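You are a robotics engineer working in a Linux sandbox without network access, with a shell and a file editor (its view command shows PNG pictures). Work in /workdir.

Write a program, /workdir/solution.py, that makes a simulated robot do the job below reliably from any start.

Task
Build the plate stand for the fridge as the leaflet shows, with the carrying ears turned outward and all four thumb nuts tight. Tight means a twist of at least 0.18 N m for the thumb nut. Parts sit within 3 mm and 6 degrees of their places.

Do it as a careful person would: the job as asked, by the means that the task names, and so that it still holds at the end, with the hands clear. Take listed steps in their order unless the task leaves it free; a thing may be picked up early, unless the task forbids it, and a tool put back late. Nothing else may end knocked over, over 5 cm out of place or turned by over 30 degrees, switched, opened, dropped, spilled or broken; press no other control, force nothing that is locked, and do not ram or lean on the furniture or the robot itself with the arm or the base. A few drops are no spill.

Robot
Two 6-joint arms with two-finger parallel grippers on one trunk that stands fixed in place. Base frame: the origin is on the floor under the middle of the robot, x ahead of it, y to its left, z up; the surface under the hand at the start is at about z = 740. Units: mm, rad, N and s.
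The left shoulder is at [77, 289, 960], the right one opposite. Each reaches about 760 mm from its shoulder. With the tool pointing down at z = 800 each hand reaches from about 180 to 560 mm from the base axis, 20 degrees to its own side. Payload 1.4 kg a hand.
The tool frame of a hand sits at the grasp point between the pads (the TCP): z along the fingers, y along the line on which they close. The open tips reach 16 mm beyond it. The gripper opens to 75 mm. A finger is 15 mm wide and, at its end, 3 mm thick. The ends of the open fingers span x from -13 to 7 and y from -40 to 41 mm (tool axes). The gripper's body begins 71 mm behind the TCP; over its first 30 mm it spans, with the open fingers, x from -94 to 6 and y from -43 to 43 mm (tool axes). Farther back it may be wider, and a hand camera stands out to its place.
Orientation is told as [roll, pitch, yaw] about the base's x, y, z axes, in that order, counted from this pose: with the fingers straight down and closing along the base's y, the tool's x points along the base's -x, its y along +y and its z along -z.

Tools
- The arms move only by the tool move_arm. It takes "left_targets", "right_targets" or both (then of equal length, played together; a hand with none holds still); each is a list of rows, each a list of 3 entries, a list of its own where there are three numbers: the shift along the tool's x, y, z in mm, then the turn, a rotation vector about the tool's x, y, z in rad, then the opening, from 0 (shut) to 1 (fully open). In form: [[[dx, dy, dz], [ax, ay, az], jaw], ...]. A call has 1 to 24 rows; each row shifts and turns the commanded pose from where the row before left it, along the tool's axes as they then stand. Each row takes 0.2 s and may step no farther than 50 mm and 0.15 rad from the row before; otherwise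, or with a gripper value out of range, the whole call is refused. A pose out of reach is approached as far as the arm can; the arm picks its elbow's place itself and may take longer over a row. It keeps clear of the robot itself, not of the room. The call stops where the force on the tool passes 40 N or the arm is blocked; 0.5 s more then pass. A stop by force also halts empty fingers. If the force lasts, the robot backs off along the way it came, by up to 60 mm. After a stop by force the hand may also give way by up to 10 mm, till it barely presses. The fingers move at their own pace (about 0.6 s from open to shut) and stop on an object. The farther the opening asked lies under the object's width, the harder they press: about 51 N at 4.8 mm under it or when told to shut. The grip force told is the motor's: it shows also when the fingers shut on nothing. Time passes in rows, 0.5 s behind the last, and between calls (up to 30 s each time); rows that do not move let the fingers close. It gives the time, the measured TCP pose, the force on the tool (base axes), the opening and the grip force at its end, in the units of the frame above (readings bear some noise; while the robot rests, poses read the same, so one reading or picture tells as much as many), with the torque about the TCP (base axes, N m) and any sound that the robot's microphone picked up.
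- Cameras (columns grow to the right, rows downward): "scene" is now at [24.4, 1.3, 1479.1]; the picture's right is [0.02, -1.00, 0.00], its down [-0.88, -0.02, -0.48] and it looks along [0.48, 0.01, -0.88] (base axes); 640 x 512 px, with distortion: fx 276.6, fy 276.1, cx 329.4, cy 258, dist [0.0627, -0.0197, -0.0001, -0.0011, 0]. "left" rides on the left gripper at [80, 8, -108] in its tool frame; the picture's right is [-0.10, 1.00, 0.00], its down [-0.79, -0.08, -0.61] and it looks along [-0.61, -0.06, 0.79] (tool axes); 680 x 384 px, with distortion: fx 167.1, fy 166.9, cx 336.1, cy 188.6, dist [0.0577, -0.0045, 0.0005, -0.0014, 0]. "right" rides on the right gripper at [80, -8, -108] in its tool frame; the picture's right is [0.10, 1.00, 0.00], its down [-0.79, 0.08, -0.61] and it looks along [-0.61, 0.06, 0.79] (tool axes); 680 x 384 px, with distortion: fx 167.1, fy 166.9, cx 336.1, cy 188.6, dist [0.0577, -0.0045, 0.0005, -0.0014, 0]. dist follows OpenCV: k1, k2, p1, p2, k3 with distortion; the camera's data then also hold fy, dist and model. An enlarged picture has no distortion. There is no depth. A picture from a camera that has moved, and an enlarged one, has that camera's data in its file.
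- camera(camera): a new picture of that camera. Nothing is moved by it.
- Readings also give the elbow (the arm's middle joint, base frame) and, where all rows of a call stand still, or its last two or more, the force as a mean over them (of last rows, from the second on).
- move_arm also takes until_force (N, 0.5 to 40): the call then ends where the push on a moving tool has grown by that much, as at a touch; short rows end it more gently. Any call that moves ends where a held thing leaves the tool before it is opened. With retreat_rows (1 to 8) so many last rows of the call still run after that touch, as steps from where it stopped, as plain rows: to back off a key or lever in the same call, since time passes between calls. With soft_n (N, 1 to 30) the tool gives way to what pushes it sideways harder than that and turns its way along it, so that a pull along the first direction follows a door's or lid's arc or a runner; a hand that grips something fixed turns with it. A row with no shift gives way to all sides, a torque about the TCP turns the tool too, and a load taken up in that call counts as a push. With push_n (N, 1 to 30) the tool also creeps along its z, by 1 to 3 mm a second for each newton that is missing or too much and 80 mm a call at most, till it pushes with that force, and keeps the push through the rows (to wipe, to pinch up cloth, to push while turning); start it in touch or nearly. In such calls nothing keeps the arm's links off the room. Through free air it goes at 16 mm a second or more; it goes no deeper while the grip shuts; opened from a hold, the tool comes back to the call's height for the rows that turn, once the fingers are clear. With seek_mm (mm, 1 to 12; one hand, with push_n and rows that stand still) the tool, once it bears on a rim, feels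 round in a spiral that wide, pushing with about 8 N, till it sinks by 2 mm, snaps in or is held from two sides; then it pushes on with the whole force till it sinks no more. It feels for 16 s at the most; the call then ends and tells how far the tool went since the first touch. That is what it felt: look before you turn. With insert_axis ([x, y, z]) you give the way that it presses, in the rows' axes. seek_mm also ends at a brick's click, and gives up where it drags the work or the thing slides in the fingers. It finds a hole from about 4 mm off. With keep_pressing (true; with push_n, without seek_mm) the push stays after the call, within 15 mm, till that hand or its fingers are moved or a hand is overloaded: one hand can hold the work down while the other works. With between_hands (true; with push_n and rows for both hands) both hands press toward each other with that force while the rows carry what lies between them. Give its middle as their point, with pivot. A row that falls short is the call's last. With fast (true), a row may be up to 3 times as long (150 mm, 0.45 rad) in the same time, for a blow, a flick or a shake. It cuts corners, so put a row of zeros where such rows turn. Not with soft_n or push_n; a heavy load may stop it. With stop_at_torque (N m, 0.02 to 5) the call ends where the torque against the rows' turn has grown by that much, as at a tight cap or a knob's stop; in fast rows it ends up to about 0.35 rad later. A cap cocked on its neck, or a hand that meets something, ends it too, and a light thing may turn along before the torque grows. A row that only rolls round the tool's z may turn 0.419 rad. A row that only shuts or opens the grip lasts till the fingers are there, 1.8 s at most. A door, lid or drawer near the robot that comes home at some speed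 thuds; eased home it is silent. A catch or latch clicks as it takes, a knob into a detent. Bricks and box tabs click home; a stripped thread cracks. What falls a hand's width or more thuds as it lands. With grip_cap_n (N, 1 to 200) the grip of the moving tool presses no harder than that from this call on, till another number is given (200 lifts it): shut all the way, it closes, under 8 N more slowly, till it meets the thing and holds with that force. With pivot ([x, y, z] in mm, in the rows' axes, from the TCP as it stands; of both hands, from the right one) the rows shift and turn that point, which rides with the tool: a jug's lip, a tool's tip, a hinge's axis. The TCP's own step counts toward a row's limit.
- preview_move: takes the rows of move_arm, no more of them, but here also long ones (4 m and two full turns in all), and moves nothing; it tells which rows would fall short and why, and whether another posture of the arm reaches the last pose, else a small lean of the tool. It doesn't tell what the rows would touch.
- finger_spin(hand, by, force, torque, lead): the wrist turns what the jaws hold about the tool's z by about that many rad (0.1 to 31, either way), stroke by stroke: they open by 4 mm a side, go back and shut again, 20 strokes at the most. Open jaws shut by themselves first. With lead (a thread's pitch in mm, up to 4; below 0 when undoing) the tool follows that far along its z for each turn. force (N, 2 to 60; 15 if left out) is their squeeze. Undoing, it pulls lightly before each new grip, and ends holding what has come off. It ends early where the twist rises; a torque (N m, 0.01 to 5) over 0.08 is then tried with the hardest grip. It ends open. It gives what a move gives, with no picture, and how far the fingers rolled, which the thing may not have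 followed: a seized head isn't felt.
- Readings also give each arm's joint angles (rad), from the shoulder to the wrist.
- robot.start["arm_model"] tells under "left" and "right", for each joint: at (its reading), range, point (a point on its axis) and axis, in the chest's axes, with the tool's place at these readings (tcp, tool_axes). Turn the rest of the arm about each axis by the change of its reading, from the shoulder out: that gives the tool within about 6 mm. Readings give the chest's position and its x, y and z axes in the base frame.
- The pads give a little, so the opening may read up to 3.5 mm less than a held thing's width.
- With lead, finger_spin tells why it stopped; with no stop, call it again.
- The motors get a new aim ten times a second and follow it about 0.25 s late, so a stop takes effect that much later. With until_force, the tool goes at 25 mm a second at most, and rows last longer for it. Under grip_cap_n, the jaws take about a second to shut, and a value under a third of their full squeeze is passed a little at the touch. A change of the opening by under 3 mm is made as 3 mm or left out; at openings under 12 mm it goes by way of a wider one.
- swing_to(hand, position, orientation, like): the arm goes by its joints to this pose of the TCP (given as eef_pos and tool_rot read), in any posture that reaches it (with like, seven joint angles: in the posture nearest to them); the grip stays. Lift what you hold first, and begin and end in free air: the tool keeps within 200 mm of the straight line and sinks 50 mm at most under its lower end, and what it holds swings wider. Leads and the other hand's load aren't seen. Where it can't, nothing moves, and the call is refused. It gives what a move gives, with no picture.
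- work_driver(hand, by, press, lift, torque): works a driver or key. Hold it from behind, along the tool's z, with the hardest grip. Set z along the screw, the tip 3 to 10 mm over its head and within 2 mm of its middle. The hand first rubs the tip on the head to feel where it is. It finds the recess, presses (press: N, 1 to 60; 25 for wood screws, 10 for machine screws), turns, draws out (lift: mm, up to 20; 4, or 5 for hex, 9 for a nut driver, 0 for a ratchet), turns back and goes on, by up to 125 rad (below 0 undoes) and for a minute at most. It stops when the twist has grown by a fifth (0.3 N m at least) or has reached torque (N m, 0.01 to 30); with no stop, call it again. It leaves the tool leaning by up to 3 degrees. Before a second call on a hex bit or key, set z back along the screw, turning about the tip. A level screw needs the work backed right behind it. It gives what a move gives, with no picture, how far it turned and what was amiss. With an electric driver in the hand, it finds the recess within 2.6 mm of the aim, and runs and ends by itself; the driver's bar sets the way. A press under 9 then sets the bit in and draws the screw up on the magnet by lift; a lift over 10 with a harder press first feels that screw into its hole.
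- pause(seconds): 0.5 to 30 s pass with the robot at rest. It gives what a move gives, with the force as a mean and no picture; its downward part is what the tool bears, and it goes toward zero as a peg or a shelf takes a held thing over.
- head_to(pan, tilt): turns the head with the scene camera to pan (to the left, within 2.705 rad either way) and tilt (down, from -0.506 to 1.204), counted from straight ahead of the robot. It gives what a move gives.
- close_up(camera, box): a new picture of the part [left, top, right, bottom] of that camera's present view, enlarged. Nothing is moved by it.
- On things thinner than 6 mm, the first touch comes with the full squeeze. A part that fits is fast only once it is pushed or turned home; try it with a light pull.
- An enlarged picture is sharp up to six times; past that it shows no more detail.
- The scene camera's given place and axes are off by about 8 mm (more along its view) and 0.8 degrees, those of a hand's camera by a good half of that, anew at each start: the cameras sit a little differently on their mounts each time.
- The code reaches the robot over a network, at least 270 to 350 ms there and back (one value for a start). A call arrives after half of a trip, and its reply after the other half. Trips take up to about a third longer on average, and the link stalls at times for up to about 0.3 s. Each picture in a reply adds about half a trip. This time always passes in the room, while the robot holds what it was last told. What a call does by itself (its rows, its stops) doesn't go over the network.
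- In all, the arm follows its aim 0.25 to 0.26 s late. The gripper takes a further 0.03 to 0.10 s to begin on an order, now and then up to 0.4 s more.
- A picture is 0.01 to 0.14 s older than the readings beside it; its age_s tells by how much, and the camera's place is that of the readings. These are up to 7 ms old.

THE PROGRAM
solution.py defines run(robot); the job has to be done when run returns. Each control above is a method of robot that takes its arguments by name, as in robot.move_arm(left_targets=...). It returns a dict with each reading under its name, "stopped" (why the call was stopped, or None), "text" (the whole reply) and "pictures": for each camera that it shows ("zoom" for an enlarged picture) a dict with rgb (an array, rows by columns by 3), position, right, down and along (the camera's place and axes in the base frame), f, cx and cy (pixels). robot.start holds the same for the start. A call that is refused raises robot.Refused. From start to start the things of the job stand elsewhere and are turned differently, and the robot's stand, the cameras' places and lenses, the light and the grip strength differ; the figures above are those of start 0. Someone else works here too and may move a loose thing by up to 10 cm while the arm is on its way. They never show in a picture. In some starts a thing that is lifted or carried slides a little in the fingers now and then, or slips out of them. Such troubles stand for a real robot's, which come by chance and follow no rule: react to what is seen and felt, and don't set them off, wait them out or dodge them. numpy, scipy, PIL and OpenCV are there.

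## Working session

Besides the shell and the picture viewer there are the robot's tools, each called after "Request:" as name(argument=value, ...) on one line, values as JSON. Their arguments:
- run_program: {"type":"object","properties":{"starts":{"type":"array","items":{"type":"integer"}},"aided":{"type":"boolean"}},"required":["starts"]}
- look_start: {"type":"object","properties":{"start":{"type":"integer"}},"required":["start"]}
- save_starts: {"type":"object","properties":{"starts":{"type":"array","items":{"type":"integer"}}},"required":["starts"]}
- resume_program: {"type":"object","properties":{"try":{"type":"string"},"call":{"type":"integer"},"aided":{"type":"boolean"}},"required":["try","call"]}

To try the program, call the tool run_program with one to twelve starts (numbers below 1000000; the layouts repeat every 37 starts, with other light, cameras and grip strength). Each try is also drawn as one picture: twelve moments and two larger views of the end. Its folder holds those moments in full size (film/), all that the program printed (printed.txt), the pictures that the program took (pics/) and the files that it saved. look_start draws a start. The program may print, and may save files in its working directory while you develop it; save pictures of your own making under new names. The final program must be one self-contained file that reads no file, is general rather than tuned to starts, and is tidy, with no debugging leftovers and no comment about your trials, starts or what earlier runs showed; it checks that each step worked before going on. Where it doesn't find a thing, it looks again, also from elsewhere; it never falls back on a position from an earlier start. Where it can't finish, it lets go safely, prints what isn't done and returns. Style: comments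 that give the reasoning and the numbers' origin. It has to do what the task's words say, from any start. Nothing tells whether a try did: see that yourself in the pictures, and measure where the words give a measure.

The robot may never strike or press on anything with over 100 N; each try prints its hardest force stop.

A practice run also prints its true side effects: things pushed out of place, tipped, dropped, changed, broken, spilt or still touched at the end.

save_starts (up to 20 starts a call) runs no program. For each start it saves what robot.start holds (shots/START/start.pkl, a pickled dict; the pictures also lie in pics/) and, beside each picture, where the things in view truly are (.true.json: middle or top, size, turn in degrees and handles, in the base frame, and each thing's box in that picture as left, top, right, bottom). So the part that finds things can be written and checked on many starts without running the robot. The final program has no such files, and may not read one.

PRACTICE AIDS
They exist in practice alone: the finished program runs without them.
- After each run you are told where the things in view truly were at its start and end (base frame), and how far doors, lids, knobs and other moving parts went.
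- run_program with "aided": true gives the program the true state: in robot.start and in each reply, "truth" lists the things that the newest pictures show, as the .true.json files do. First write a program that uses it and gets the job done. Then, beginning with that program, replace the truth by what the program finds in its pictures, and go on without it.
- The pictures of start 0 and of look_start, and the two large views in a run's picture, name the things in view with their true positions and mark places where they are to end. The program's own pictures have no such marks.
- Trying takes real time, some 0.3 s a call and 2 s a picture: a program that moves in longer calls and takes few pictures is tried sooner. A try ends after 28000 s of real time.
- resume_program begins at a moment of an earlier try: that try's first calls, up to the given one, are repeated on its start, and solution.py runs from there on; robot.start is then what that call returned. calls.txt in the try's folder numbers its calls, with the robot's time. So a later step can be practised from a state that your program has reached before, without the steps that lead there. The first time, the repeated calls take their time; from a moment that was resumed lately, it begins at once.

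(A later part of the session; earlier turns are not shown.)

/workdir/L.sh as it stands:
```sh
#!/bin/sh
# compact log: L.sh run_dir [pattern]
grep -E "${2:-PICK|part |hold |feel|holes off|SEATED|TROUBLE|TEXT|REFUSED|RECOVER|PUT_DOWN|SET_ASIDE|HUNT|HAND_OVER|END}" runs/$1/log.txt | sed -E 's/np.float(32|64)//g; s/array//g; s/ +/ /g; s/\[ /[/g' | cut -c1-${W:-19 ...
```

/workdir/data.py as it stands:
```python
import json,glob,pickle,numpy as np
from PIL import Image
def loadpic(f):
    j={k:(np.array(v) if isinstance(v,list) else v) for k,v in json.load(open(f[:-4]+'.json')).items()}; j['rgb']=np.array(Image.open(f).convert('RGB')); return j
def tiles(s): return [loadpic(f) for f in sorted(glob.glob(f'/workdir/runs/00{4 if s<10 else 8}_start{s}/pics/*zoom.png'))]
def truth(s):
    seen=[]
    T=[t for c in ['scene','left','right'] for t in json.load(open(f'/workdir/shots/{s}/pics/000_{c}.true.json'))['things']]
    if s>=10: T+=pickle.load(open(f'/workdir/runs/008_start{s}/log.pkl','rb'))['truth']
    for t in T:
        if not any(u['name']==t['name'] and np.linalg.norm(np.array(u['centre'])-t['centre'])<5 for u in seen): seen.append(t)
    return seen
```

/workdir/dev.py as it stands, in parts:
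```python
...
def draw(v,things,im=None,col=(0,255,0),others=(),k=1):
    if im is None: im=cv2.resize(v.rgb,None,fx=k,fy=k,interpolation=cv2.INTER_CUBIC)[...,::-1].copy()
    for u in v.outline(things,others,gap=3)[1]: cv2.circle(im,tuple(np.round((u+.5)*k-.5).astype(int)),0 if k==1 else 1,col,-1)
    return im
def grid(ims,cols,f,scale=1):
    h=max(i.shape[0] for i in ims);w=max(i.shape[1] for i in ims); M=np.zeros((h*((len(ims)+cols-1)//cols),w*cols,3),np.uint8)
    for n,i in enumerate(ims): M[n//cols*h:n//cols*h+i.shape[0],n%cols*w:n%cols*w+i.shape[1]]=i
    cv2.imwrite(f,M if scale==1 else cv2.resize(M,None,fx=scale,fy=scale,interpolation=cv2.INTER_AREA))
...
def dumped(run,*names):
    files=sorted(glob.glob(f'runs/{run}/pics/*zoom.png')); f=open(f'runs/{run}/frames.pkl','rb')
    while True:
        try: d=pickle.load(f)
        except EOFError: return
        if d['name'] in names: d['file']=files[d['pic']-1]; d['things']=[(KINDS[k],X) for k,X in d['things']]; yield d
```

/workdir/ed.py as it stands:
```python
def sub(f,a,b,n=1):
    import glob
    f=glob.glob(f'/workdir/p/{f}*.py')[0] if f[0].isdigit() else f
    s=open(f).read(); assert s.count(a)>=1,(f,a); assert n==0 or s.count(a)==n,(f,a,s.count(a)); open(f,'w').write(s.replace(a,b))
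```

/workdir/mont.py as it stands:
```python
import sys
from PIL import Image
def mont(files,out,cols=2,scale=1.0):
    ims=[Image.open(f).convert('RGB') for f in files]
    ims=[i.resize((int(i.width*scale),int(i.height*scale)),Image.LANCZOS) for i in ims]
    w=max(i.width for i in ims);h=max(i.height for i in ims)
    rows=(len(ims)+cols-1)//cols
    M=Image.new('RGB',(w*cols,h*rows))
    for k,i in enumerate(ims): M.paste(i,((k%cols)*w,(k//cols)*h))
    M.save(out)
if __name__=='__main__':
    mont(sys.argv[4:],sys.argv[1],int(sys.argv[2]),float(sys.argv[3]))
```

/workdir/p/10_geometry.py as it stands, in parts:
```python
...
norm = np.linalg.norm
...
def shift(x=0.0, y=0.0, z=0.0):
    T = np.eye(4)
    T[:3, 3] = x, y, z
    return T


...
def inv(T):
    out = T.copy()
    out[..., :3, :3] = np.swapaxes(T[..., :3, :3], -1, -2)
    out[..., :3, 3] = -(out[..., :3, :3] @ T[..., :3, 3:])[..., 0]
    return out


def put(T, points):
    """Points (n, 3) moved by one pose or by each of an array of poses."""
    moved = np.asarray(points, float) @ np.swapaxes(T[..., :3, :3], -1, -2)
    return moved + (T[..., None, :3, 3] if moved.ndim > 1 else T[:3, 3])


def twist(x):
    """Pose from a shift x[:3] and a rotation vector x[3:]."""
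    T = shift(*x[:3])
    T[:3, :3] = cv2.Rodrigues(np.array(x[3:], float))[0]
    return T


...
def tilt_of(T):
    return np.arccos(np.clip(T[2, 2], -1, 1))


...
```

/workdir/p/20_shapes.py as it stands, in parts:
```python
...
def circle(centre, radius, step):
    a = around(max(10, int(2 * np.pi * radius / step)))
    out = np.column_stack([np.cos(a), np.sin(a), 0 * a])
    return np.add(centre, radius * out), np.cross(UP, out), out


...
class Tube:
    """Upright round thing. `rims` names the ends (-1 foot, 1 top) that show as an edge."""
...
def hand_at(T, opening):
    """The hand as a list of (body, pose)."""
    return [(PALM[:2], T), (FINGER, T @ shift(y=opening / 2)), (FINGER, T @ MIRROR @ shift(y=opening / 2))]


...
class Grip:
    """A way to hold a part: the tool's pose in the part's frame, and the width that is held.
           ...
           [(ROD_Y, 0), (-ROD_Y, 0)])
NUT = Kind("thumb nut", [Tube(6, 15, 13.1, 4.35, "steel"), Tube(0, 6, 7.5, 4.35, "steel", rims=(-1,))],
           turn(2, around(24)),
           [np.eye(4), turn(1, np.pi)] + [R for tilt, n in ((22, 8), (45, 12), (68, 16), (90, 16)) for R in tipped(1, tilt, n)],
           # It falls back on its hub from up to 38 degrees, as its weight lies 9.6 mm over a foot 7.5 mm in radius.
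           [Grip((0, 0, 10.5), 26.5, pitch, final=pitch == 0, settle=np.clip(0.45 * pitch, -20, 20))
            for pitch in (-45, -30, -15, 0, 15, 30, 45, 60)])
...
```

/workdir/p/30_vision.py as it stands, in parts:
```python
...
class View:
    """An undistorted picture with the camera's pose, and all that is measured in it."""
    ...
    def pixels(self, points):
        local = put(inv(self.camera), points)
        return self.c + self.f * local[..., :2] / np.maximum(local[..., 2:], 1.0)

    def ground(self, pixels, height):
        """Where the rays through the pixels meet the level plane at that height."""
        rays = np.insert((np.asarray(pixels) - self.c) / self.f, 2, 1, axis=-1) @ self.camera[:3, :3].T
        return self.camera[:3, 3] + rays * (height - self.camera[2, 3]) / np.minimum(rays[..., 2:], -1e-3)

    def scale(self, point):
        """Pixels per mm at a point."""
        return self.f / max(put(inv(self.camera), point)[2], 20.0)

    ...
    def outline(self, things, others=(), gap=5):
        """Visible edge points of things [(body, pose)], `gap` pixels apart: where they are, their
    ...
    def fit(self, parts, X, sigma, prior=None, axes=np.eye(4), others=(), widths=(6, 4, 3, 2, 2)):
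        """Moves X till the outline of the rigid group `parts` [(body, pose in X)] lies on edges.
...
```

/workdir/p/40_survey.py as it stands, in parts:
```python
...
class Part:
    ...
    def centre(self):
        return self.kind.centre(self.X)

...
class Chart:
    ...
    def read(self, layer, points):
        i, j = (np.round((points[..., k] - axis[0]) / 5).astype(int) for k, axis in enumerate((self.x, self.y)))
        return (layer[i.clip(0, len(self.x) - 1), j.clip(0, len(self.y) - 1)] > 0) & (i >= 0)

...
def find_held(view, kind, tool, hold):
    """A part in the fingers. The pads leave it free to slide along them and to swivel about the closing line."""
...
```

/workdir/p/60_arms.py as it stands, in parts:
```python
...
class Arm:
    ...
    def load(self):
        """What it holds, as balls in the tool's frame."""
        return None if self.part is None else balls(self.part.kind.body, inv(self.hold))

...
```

View /workdir/tmp/m.jpg

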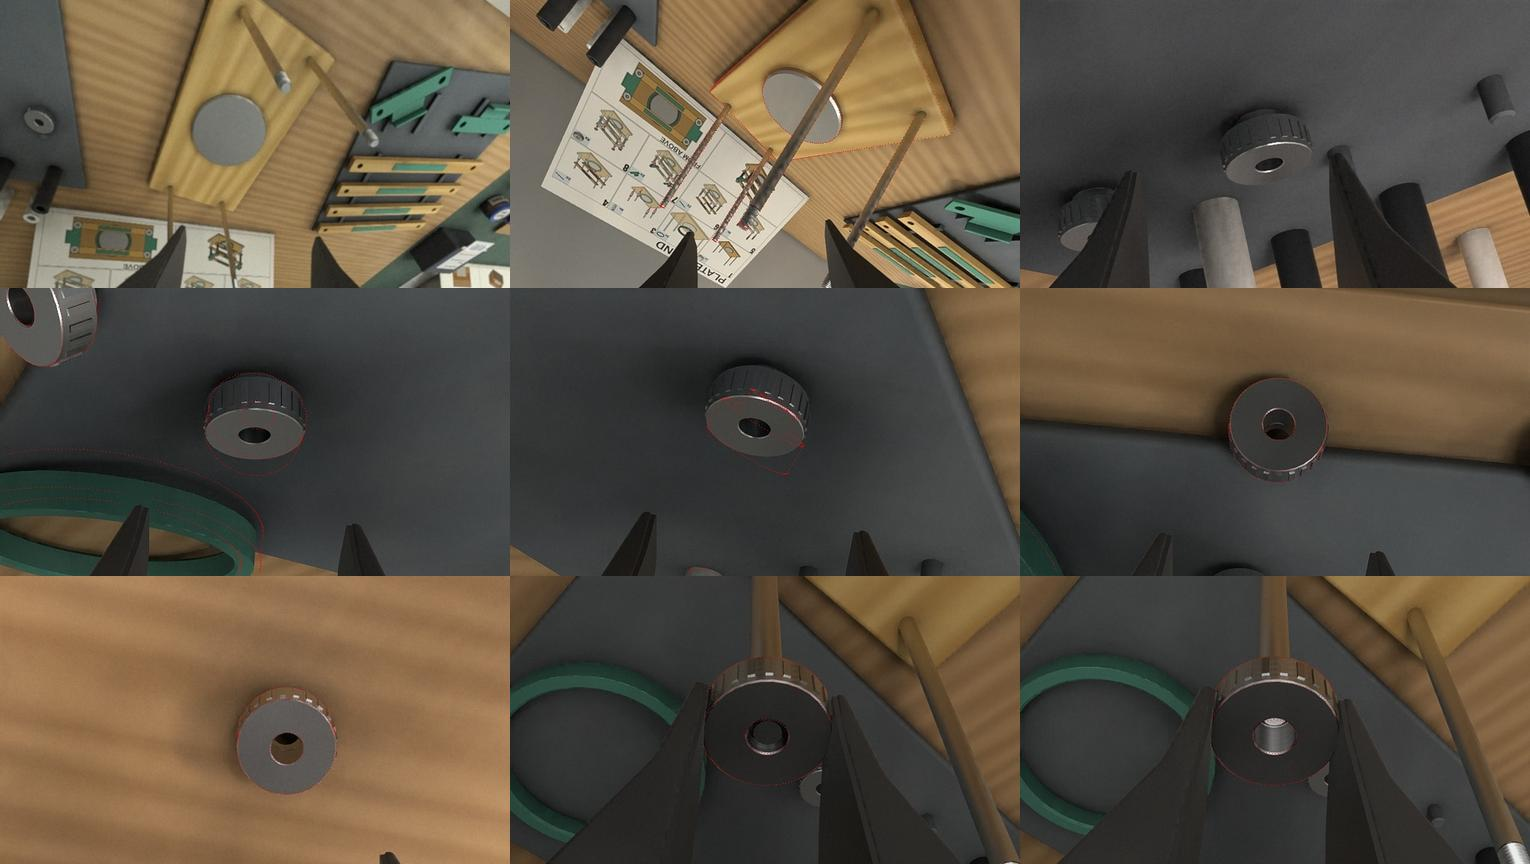

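```bash
cd /workdir; W=150 ./L.sh 015_start3 "holes|feel|hold |SCREW" | sed -n '1,14p'; for r in runs/01[0-3]*; do r=$(basename $r); if grep -q "PICK.*thumb" runs/$r/log.txt; then echo == $r; W=130 ./L.sh $r "PICK|holes|feel|SCREW" | awk '/PICK.*thumb/{f=1} /PICK.*(bar|ring|sleeve|ear)/{f=0} f' | head -24; fi; done; python3 mont.py tmp/m.jpg 3 0.75 runs/015_start11/ov/0075* runs/015_start11/ov/0077* runs/015_start11/ov/0079* runs/015_start3/ov/0133* runs/015_start3/ov/0135* runs/015_start3/ov/0149* runs/015_start3/ov/006[1-7]*; ls runs/015_start3/ov/006*
```

```text
[58 t149] hold right 25.7 good 0.99 n 153 vs grip [-1.2 -0.61 0.61 -0.81 -0.07 -0. ] 
[61 t159] hold right 25.7 good 1.00 n 153 vs grip [-0.84 -0.71 0.62 -1.26 -2.84 0.03] 
[62 t159] holes off [0.5 1.47] z [215.51] tilt 2.7 
[64 t162] holes off [0.36 0.92] z [195.19] tilt 0.4 
[65 t168] feel 1.2 off [-2.44 0.17 2.82] F [1.1 -0.3 2.3]
[66 t168] hold right 25.7 good 0.99 n 153 vs grip [-0.52 -0.59 0.62 -0.96 -5.48 0.04] 
[67 t168] holes off [-0.2 3.1] z [189.12] tilt 2.8 
[67 t168] SCREW
[69 t172] hold right 26.3 good 0.95 n 160 vs grip [-1.35 -0.47 1.8 -1.07 -4.18 0.04] 
[72 t182] hold right 25.7 good 0.97 n 163 vs grip [-3.53 -0.26 0.43 0.18 -4.19 -0.04] 
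[75 t192] hold right 26.0 good 0.96 n 163 vs grip [-3.44 -0.2 0.53 0.53 -4.47 -0.06] 
[78 t201] hold right 26.3 good 0.98 n 182 vs grip [-4.82 -0.4 1.08 -0.53 -5.08 -0. ] 
[81 t212] hold right 25.7 good 0.96 n 172 vs grip [-3.86 -0.22 0.37 0.45 -4.86 -0.07] 
[84 t221] hold right 26.0 good 0.95 n 177 vs grip [-4.62 -0.51 -0.21 -0.65 -2.13 -0.03] 
== 013_start0
[96 t306] PICK left thumb nut [488.86 227.48 761.16]
[102 t318] PICK right thumb nut [425.51 -271.94 758.2 ]
[176 t711] PICK left thumb nut [509. 434.06 759.58]
[229 t948] PICK left thumb nut [302.85 404.43 758.59]
[235 t968] PICK right thumb nut [425.63 -271.94 758.21]
== 013_start1
[62 t165] PICK left thumb nut [335.34 600.81 756.25]
[68 t197] PICK left thumb nut [330.29 687.69 759.08]
[76 t248] PICK left thumb nut [462.28 371.57 760.38]
[82 t268] PICK right thumb nut [338.78 -287.94 756.26]
[92 t301] holes off [1.77 -1.4 ] z [212.96] tilt 0.1 
[94 t304] holes off [0.32 1.42] z [197.3] tilt 0.3 
[95 t310] feel 1.2 off [-3.21 1.29 2.82] F [0.2 0.8 3.5]
[127 t783] PICK left thumb nut [466.55 356. 755.92]
[140 t853] PICK right thumb nut [451.9 -411.62 756.39]
[151 t877] holes off [1.17 0.16] z [213.37] tilt 2.0 
[153 t881] holes off [1.43 0.33] z [198.34] tilt 0.3 
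[154 t886] feel 1.2 off [-0.4 1.83 9.34] F [1.2 1.3 6.1]
[184 t1255] PICK right thumb nut [451.23 -495.55 757.5 ]
[197 t1304] PICK left thumb nut [540. -0. 747.5]
[212 t1342] PICK left thumb nut [280. 420. 747.5]
[222 t1360] holes off [-1.34 3.67] z [217.58] tilt 0.6 
[224 t1363] holes off [-3.14 2.64] z [195.85] tilt 0.3 
[225 t1369] feel 1.2 off [-2.73 -2.82 4.12] F [2.1 -1.1 0.7]
runs/015_start3/ov/0061_hold.jpg
runs/015_start3/ov/0062_stand.jpg
runs/015_start3/ov/0064_stand.jpg
runs/015_start3/ov/0066_hold.jpg
runs/015_start3/ov/0067_stand.jpg
runs/015_start3/ov/0069_hold.jpggrep: runs/010_start3/log.txt: No such file or directory
grep: runs/010_start40/log.txt: No such file or directory
grep: runs/011_start3/log.txt: No such file or directory
grep: runs/011_start40/log.txt: No such file or directory
```

View /workdir/tmp/m.jpg

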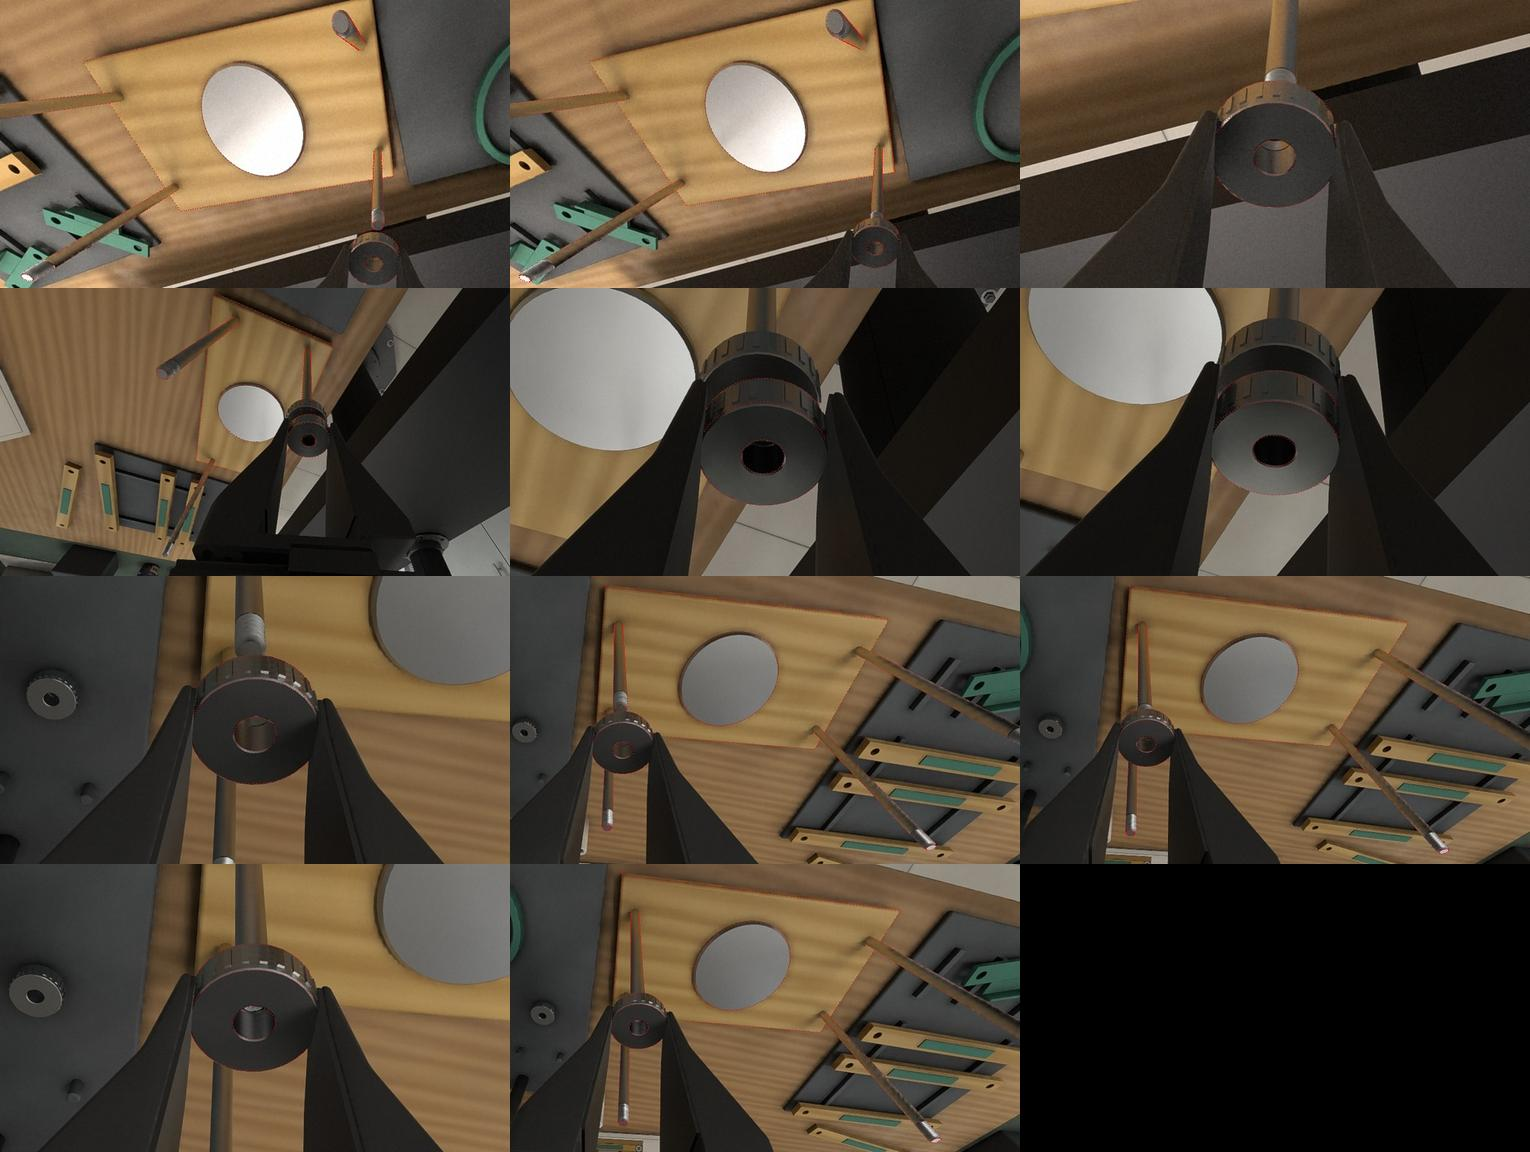

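```bash
cd /workdir; export OMP_NUM_THREADS=1; cat > t_nd.py <<'E'
exec(open('dev.py').read())
import collections
names=collections.Counter()
for run in ('015_start11','015_start3','015_start7','013_start1'):
    for d in dumped(run,'hold','part','stand'):
        for t in d['truth']:
            names[t['name']]+=1
            if 'nut' in t['name'] and names[t['name']]<4: print(run,d['call'],t)
print(names)
ims=[]
for run,c in (('015_start11',79),('015_start11',145),('015_start3',66),('015_start3',111)):
    d=[d for d in dumped(run,'hold') if d['call']==c][0]
    import json
    P=json.load(open(d['file'][:-4]+'.json')); P['rgb']=cv2.imread(d['file'])[...,::-1].copy()
    v=View(P,d['camera'],np.zeros(3)); X=d['things'][0][1]; u=v.pixels(NUT.centre(X)).astype(int)
    v.rgb=np.uint8(255*(v.rgb/255)**0.6); im=draw(v,[(NUT.body,X)],col=(0,0,255),k=3); 
    im=cv2.resize(v.rgb,None,fx=3,fy=3,interpolation=cv2.INTER_CUBIC)[...,::-1].copy()
    for p in v.outline([(NUT.body,X)],gap=8)[1]: cv2.circle(im,tuple(np.round((p+.5)*3-.5).astype(int)),1,(0,0,255),-1)
    ims.append(im[max(0,3*u[1]-340):3*u[1]+340,3*u[0]-340:3*u[0]+340]); print(v.scale(X[:3,3]))
grid(ims,2,'tmp/m.jpg')
E
python3 t_nd.py; W=200 ./L.sh 015_start11 "." | sed -n '/^\[171 /,/^\[184 /p'| grep -v "stand \|survey"
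```

```text
Counter({'plate bar': 728, 'short sleeve': 728, 'long sleeve': 728, 'carrying ear': 364, 'plate stand base': 182, 'plate ring': 182})
5.954485400792469
5.284067546878246
6.090834204646631
6.117193426410723
[171 t382] holes off [-5.76 -7.08] z [197.3] tilt 3.3 
[172 t385] straight [262.63 207.44 970.03] off [9.16 0.61 12.09] 1.8 deg F [-1.8 -0.1 -1.1]
[173 t385] hold left 23.5 good 0.97 n 116 vs grip [8.79 -0.32 -5.45 -0.29 -0.15 -0.03] 
[173 t385] TROUBLE in seat the thumb nut doesn't go on [0.97 0.97 0.97 0.97 0.97 0.97]
[173 t385] RECOVER
[174 t388] straight [263.41 208.66 977.53] off [8.03 -3.56 11.86] 1.1 deg F [1.1 -0.7 0.7]
[175 t391] travel left [330. 400. 1170.] off [14.63 -27.19 44.58]
[178 t391] PUT_DOWN
[179 t405] travel left [451.21 79.68 789.95] off [3.07 1.34 12.97]
[180 t405] hold left 23.5 good 1.00 n 116 vs grip [8.87 -0.37 -5.17 -0.38 -0.42 -0.03] 
[181 t408] straight [451.13 79.63 770.67] off [1.93 6.96 4.72] 1.2 deg F [0.6 -0.3 0. ]
[182 t411] straight [451.13 79.63 763.67] off [-1.91 5.36 5.27] 0.9 deg F [-0.1 0.3 3.1]
[182 t411] LET_GO
[184 t415] straight [450.96 79.29 829.67] off [6.54 0.22 10.68] 1.6 deg F [0.1 0. -0.2]
```

View /workdir/tmp/m.jpg

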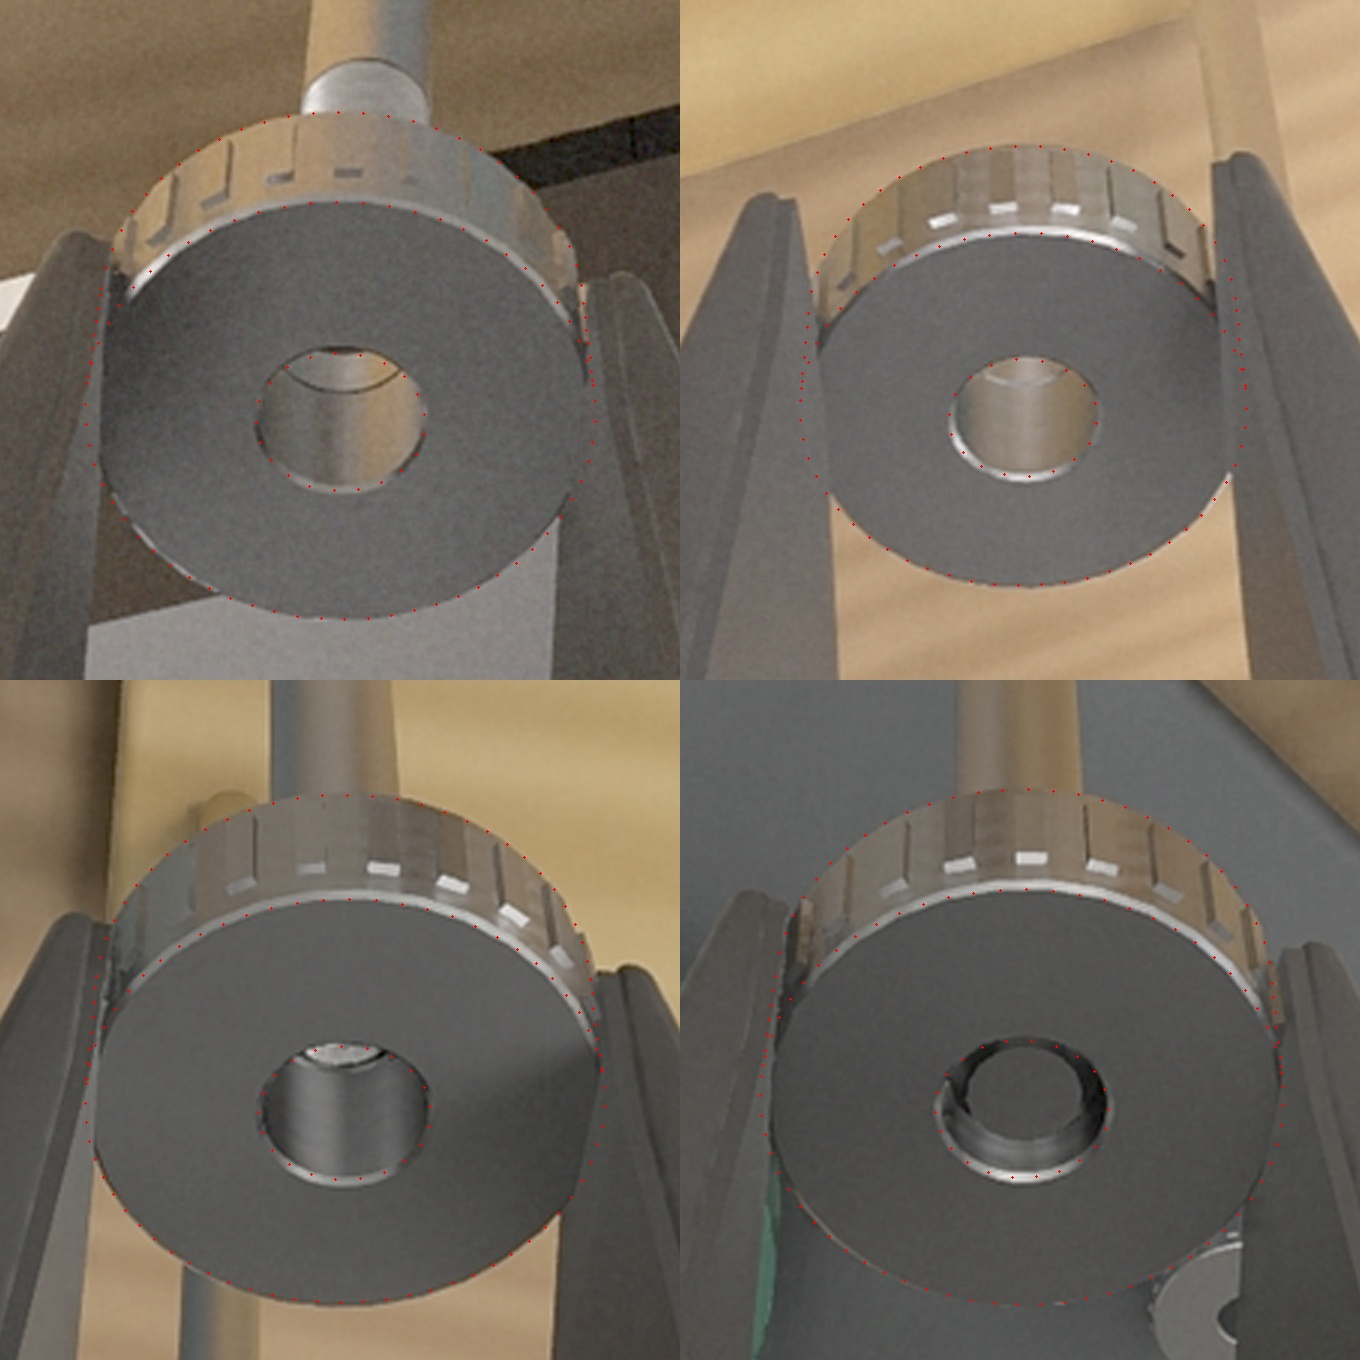

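```bash
cd /workdir; export OMP_NUM_THREADS=1; W=200 ./L.sh 015_start11 "." | sed -n '/^\[12[5-9] /,/^\[149 /p'| grep -v "stand \|survey" | cut -c1-150; cat > t_nd2.py <<'E'
exec(open('dev.py').read())
import json
from scipy.optimize import minimize
def viewof(d):
    P=json.load(open(d['file'][:-4]+'.json')); P['rgb']=cv2.imread(d['file'])[...,::-1].copy(); return View(P,d['camera'],np.zeros(3))
ims=[]
for run,c,n in (('014_start14',52,'part'),('014_start7',114,'part'),('015_start11',57,'bad_see_part'),('015_start11',129,'part')):
    d=[d for d in dumped(run,n) if d['call']==c][0]; v=viewof(d)
    Xs=[X for k,X in d['things'] if k is NUT]
    u=v.pixels(NUT.centre(min(Xs,key=lambda X:norm(v.pixels(NUT.centre(X))-v.size/2)))).astype(int) if Xs else np.array([330,195])
    v.rgb=np.uint8(255*(v.rgb/255)**0.6); k=4
    im=cv2.resize(v.rgb,None,fx=k,fy=k,interpolation=cv2.INTER_CUBIC)[...,::-1].copy()
    if Xs:
      for p in v.outline([(NUT.body,X) for X in Xs],gap=8)[1]: cv2.circle(im,tuple(np.round((p+.5)*k-.5).astype(int)),1,(0,0,255),-1)
    ims.append(im[max(0,k*u[1]-320):k*u[1]+320,k*u[0]-340:k*u[0]+340])
grid(ims,2,'tmp/m.jpg')
E
python3 t_nd2.py
```

```text
[125 t296] straight [340.94 -117.8 833.06] off [-0.92 0.21 -2.89] 0.6 deg F [-1.2 0.4 -0.8]
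[125 t296] STATE saved; cpu 71
[125 t296] PICK left thumb nut [340. -120. 755.5]
[126 t300] travel right [330. -400. 1170.] off [0.83 0.76 -1.07]
[128 t309] travel left [340. -120. 832.5] off [0.61 8.98 -2.62]
[129 t309] part thumb nut [345.1 -119.8 763.2] moved [5.1 0.2 7.7] tilt 1 0.89 
[130 t312] straight [343.14 -115.78 799.81] off [-7.8 9.21 -9.43] 2.7 deg F [1. -0.6 1.2]
[131 t314] straight [345.21 -119.68 775.2 ] off [6.32 4.68 4.72] 1.0 deg F [0.3 -0.1 1. ]
[133 t318] straight [345.21 -119.68 800.2 ] off [-4.62 6.21 -3.49] 2.0 deg F [-0.9 0.2 -0.7]
[134 t318] hold left 24.1 good 0.93 n 120 vs grip [7.69 -0.2 -3.57 0.24 -2.65 -0.02] 
[134 t318] picked pitch 3
[134 t318] SEAT
[136 t326] travel left [264.25 207.74 977.07] off [3.66 -4.4 14.16]
[137 t326] hold left 24.1 good 0.98 n 120 vs grip [7.99 -0.14 -3.81 0.43 -2.84 -0.02] 
[138 t326] holes off [-5.37 -4.7 ] z [227.98] tilt 1.0 
[139 t330] straight [263.91 209.41 960.11] off [7.59 -2.24 14.09] 1.2 deg F [2. -1.2 0.8]
[140 t330] holes off [0.16 -7.43] z [210.92] tilt 1.2 
[141 t335] feel 1.2 off [7.93 -6.21 13.91] F [1.8 -0.3 0.5]
[142 t335] hold left 23.8 good 0.98 n 119 vs grip [8.21 -0.13 -4.3 0.51 -1.99 -0.02] 
[143 t335] holes off [-3.95 -9.67] z [199.42] tilt 2.1 
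[144 t338] straight [263.53 207.27 968.93] off [9.04 -2.81 19.27] 2.0 deg F [-0.4 -0.2 -0.9]
[145 t338] hold left 23.8 good 0.97 n 119 vs grip [8.25 -0.03 -4.14 0.81 -2.42 -0.03] 
[146 t342] straight [263.53 207.37 960.77] off [7.78 -1.03 14.15] 1.3 deg F [0.2 -1. 0.1]
[147 t342] holes off [-0.92 -7.97] z [211.26] tilt 1.4 
[148 t347] feel 2.0 off [8.18 -6.55 13.55] F [1.6 0.4 -0.5]
[149 t347] hold left 23.8 good 0.96 n 119 vs grip [8.3 -0.09 -4.26 0.72 -2.13 -0.03] 
```

View /workdir/tmp/m.jpg

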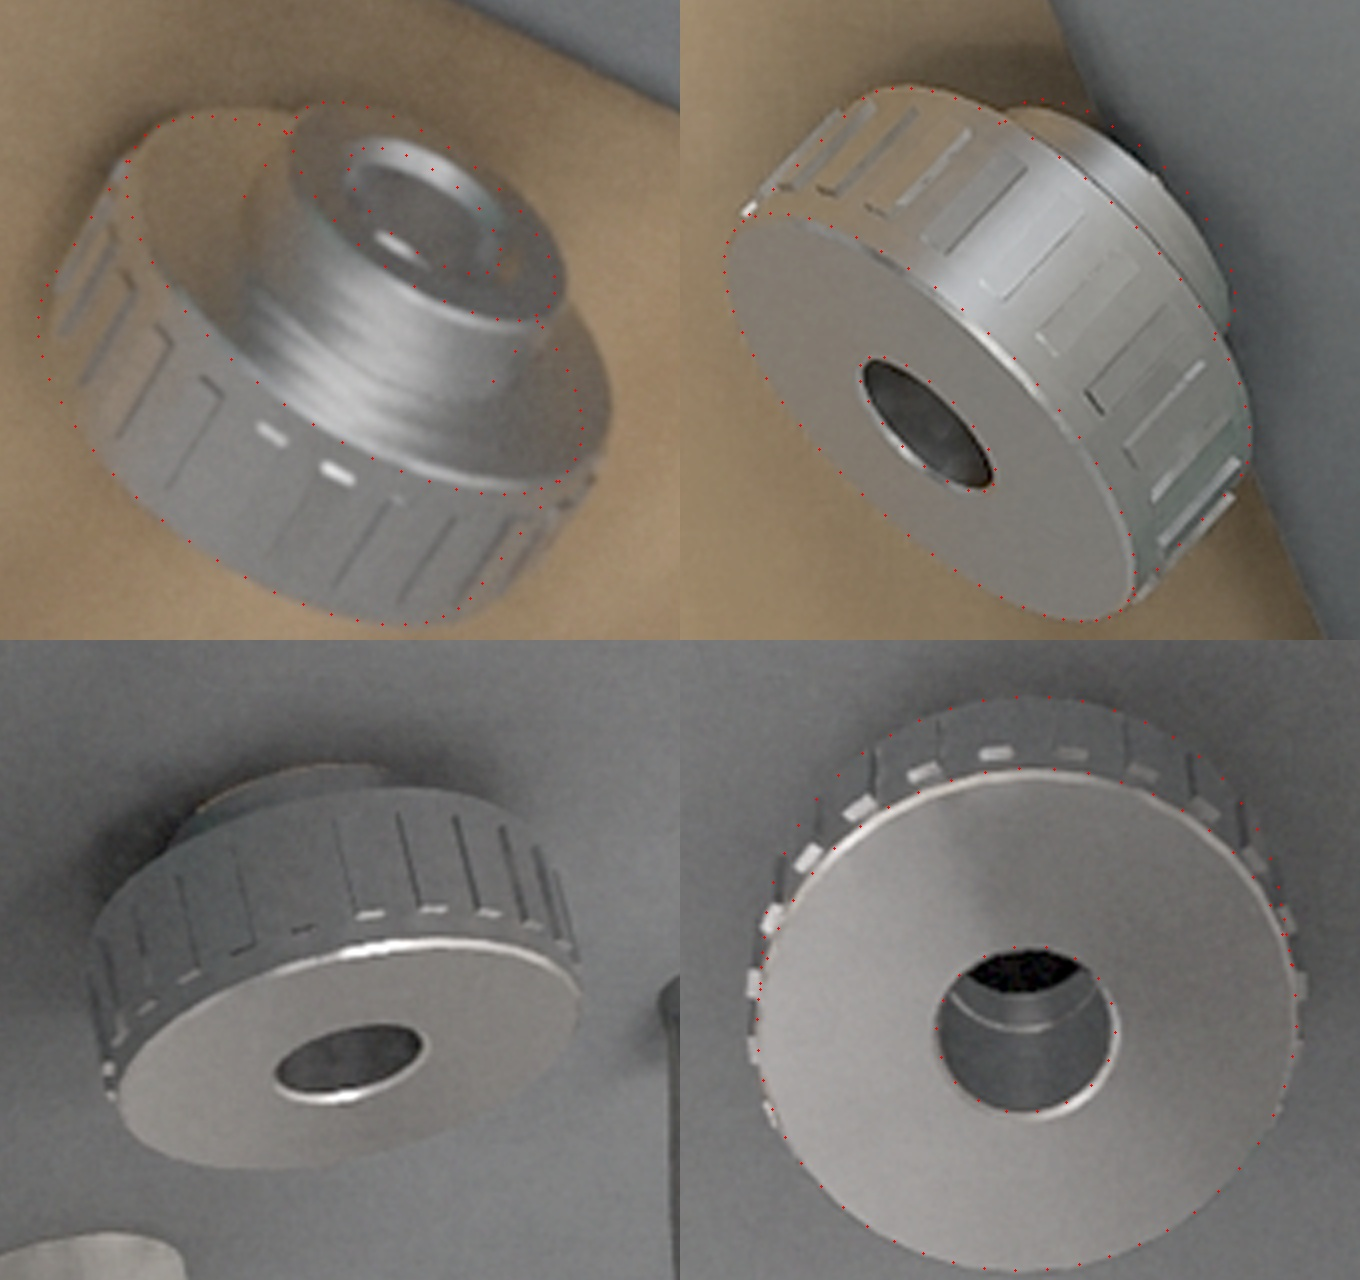

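```bash
cd /workdir; export OMP_NUM_THREADS=1; cat >> dev.py <<'E'
import json
def loadpic(f):
    d=json.load(open(f[:-4]+'.json')); d['rgb']=cv2.imread(f)[...,::-1].copy(); return d
def viewof(d,white=np.zeros(3),screens=()): return View(loadpic(d['file']),d['camera'],white,screens)
E
cat > t_nd3.py <<'E'
exec(open('dev.py').read())
from scipy.optimize import minimize
def body(R,hk,hh,rh,b): return [Tube(hh,hh+hk,R,b,'steel'),Tube(0,hh,rh,b,'steel',rims=(-1,))]
def strength(v,bd,X):
    P,u,n=v.outline([(bd,X)],gap=3); g=np.float32(u)[:,None]
    s=[cv2.remap(k,g,None,cv2.INTER_LINEAR)[:,0] for k in v.slopes]
    return np.mean(np.sqrt(norm(s[0]*n[:,:1]+s[1]*n[:,1:],axis=1)))
ims=[]
for run,c,n,u0 in (('014_start14',52,'part',None),('014_start7',114,'part',None),('015_start11',57,'bad_see_part',(328,196)),('015_start7',60,'part',(340,185)),('015_start7',72,'part',(330,165))):
    d=[d for d in dumped(run,n) if d['call']==c][0]; v=viewof(d)
    Xs=[X for k,X in d['things'] if k is NUT]
    if u0 is None: X=min(Xs,key=lambda X:norm(v.pixels(NUT.centre(X))-v.size/2)); G=[X@twist(np.r_[0,0,7,0,0,0])@twist(np.r_[np.random.randn(3),np.random.randn(3)*.1])@shift(z=-7) for _ in range(60)]
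    else: G=[shift(*v.ground(u0,756)+np.random.randn(3)*2)@shift(z=-8) for _ in range(60)]
    best=None
    for hk,hh,rh in itertools.product((9,10),(6,7,8),(7.5,8)):
        bd=body(13.4,hk,hh,rh,4.5)
        for g in G[:12]:
            f=v.fit([(bd,np.eye(4))],g,(5,5,5,.2,.2,.01),widths=(10,8,6,4,3,2,2)); s=strength(v,bd,f.X)
            if best is None or s>best[0]: best=s,f.X,(hk,hh,rh)
    X=best[1]
    def cost(p): return -strength(v,body(13.4,*p[5:]),X@twist(np.r_[p[:3],p[3:5]/15,0]))
    p0=np.r_[np.zeros(5),best[2],4.5]
    r=minimize(cost,p0,method='Nelder-Mead',options=dict(initial_simplex=np.vstack([p0,p0+0.3*np.eye(9)]),maxfev=900)); p=r.x; X=X@twist(np.r_[p[:3],p[3:5]/15,0]); bd=body(13.4,*p[5:])
    print(run,c,p[5:],-r.fun,X[:3,3],'tilt',np.degrees(tilt_of(X)),'low',min(put(X,s.corners)[:,2].min() for s in bd))
    u=v.pixels(NUT.centre(X)).astype(int); v.rgb=np.uint8(255*(v.rgb/255)**0.6); k=3
    im=cv2.resize(v.rgb,None,fx=k,fy=k,interpolation=cv2.INTER_CUBIC)[...,::-1].copy()
    for p in v.outline([(bd,X)],gap=6)[1]: cv2.circle(im,tuple(np.round((p+.5)*k-.5).astype(int)),1,(0,0,255),-1)
    ims.append(im[max(0,k*u[1]-240):k*u[1]+240,k*u[0]-250:k*u[0]+250])
grid(ims,3,'tmp/m.jpg')
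E
python3 t_nd3.py; grep -n "126 \|127 \|128 " runs/015_start11/calls.txt; grep -n -i "short\|refus" runs/015_start11/log.txt | grep -v survey | head
```

```text
014_start14 52 [9.09 5.37 7.48 5.14] 2.83550128613601 [ 325.97 -460.75  756.58] tilt 88.24770497189131 low 743.5378852019863
014_start7 114 [9.42 5.45 7.47 4.17] 3.6529820248186398 [ 275.26 -380.54  746.25] tilt 47.3970160171558 low 740.0922557179617
015_start11 57 [9.45 5.35 7.62 4.17] 3.4630611666642537 [ 386.94 -163.57  752.74] tilt 1.1868177362485886 low 752.5878813198863
015_start7 60 [9.81 6.   6.88 4.23] 3.672843880932978 [ 333.61 -390.62  745.08] tilt 1.8055382596567606 low 744.8663299412457
015_start7 72 [9.3  5.43 7.38 4.23] 3.955588882484381 [ 402.55 -313.64  748.73] tilt 0.6904399380196752 low 748.644955987497
126:126 300.4 s move_arm
127:127 306.3 s move_arm
128:128 309.3 s move_arm
```

View /workdir/tmp/m.jpg

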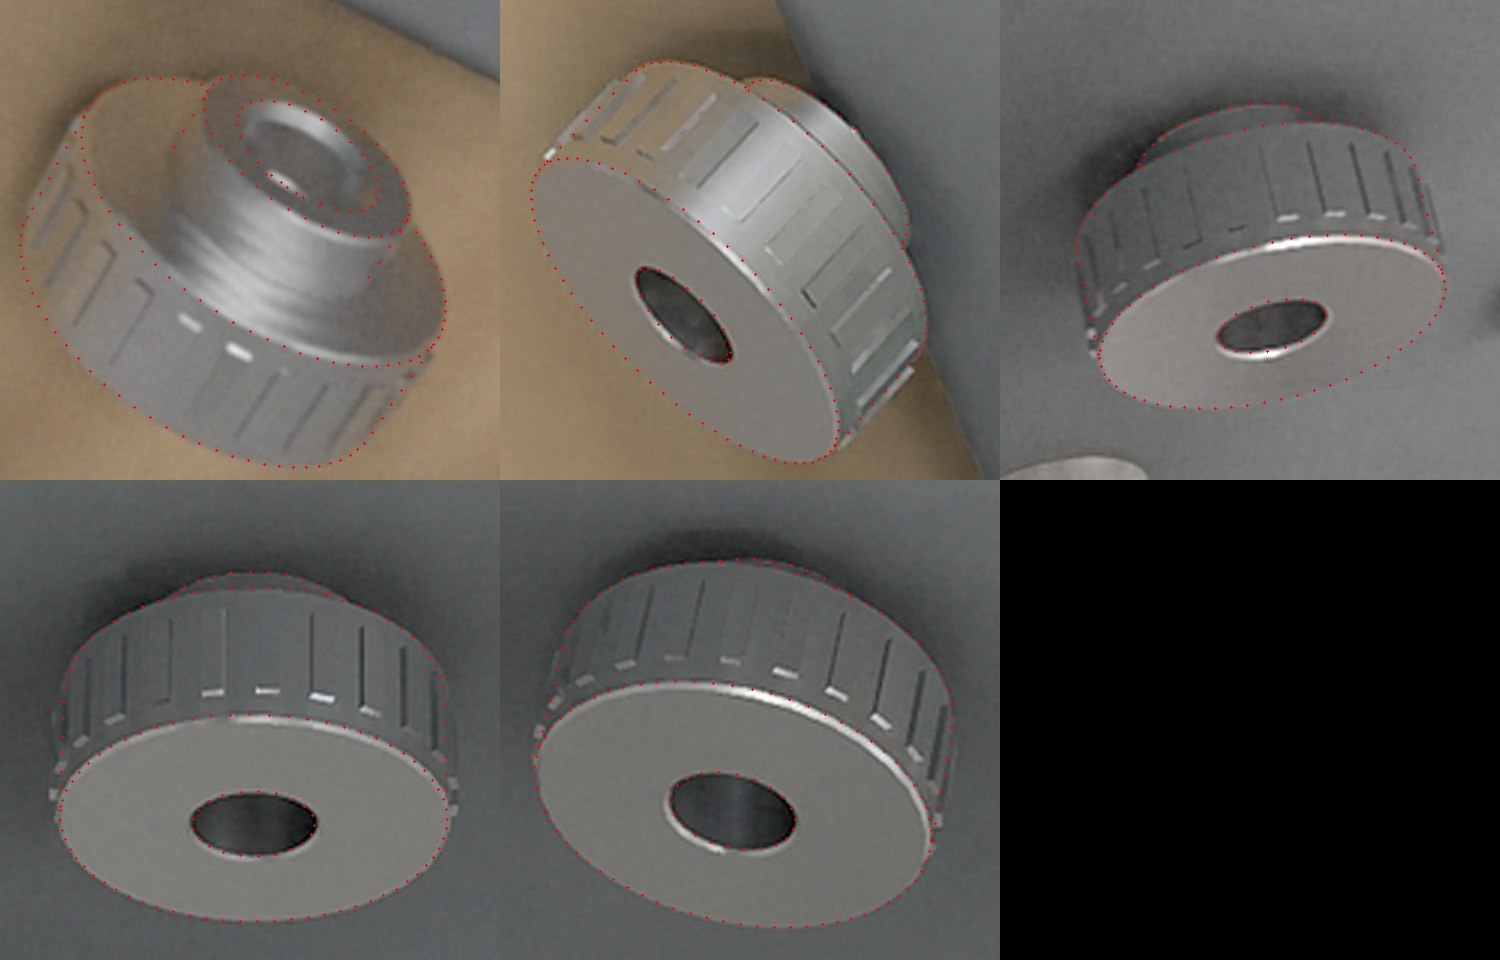

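```bash
cd /workdir; export OMP_NUM_THREADS=1; python3 - <<'E'
exec(open('ed.py').read())
sub('20','[Tube(6, 15, 13.1, 4.35, "steel"), Tube(0, 6, 7.5, 4.35, "steel", rims=(-1,))]','[Tube(5.3, 15, 13.5, 4.35, "steel"), Tube(0, 5.3, 7.5, 4.35, "steel", rims=(-1,))]')
sub('20','Grip((0, 0, 10.5), 26.5,','Grip((0, 0, 10.5), 27,')
E
tail -22 p/40_survey.py; cat > t_nd4.py <<'E'
exec(open('dev.py').read())
for run,cs in (('015_start11',(79,86,93,100)),('015_start3',(66,69,72,81,90,99,108,111,135,142)),('013_start1',range(92,100))):
    S=list(dumped(run,'stand'))
    for d in dumped(run,'hold'):
        if d['call'] in cs:
            v=viewof(d,screens=hand_at(d['tool'],d['opening'])); f=find_held(v,NUT,d['tool'],inv(d['things'][0][1])@d['tool'])
            B=min(S,key=lambda s:abs(s['call']-d['call']-0.7))['things'][0][1]
            o=[inv(B)@X for X in (d['things'][0][1],f.X)]
            print(run,d['call'],'%.2f'%f.good,*[np.r_[abs(X[:2,3])-(120,45),X[2,3],np.degrees(tilt_of(X))] for X in o])
E
python3 t_nd4.py
```

```text
def find_stand(view, seated):
    """The stand, with the parts that are in it, anywhere in a view."""
    scale = view.scale(view.ground(view.size / 2, TABLE))
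    peaks = cv2.GaussianBlur(view.colours["pine"], (0, 0), 50 * scale)
    best = None
    for _ in range(3):
        seed = cv2.minMaxLoc(peaks)[3]
        guesses = [shift(*view.ground(seed, TABLE + BOARD_TOP)[:2], TABLE) @ R for R in STAND.rests]
        if seated:
            guesses += [X @ turn(2, np.pi) for X in guesses]
        fit = view.match(STAND, guesses, 110, LEVEL, extra=seated)
        fit = view.fit([(STAND.body, np.eye(4)), *seated], fit.X, LEVEL, widths=(12, 10, 8, 6, 4, 3, 2, 2))
        if best is None or fit.good > best.good:
            best = fit
        if best.good > SURE:
            break
        cv2.circle(peaks, seed, int(120 * scale), 0, -1)
    return best


015_start11 79 0.94 [ -0.35  -0.73 196.62   1.79] [ -1.17   2.57 192.03   1.6 ]
015_start11 86 0.95 [ -0.03   0.75 196.51   0.93] [ -0.71   3.86 192.13   0.44]
015_start11 93 0.94 [ -0.39   0.82 196.47   1.23] [ -1.2    3.89 192.15   1.43]
015_start11 100 0.94 [ -0.41  -0.47 196.3    1.6 ] [ -1.25   2.54 191.94   1.19]
015_start3 66 0.99 [  0.15   3.17 188.99   2.86] [ -0.31   0.06 185.06   2.23]
015_start3 69 0.93 [ -0.4    2.2  190.14   3.03] [  2.02   0.04 185.83   2.22]
015_start3 72 0.92 [ -0.53   2.22 189.55   2.69] [  1.8    0.26 185.33   2.09]
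015_start3 81 0.94 [ -0.73   2.54 187.51   2.92] [  1.59   0.58 183.31   2.38]
015_start3 90 0.93 [ -0.14   2.93 185.47   0.26] [  1.45   1.51 182.16   2.14]
015_start3 99 0.97 [ -2.03  -0.22 184.28   3.05] [  0.22  -2.16 180.24   2.38]
015_start3 108 0.97 [ -0.72  -0.99 182.26   0.19] [  0.9   -2.54 178.83   2.21]
015_start3 111 0.95 [ -1.23  -0.09 182.79   3.06] [  1.18  -2.12 178.53   2.38]
015_start3 135 0.97 [ -0.02   1.91 196.46   1.04] [ -1.73   2.58 193.78   2.04]
015_start3 142 0.97 [ -0.05  -0.1  197.45   2.24] [ -3.15   0.84 193.85   2.2 ]
```

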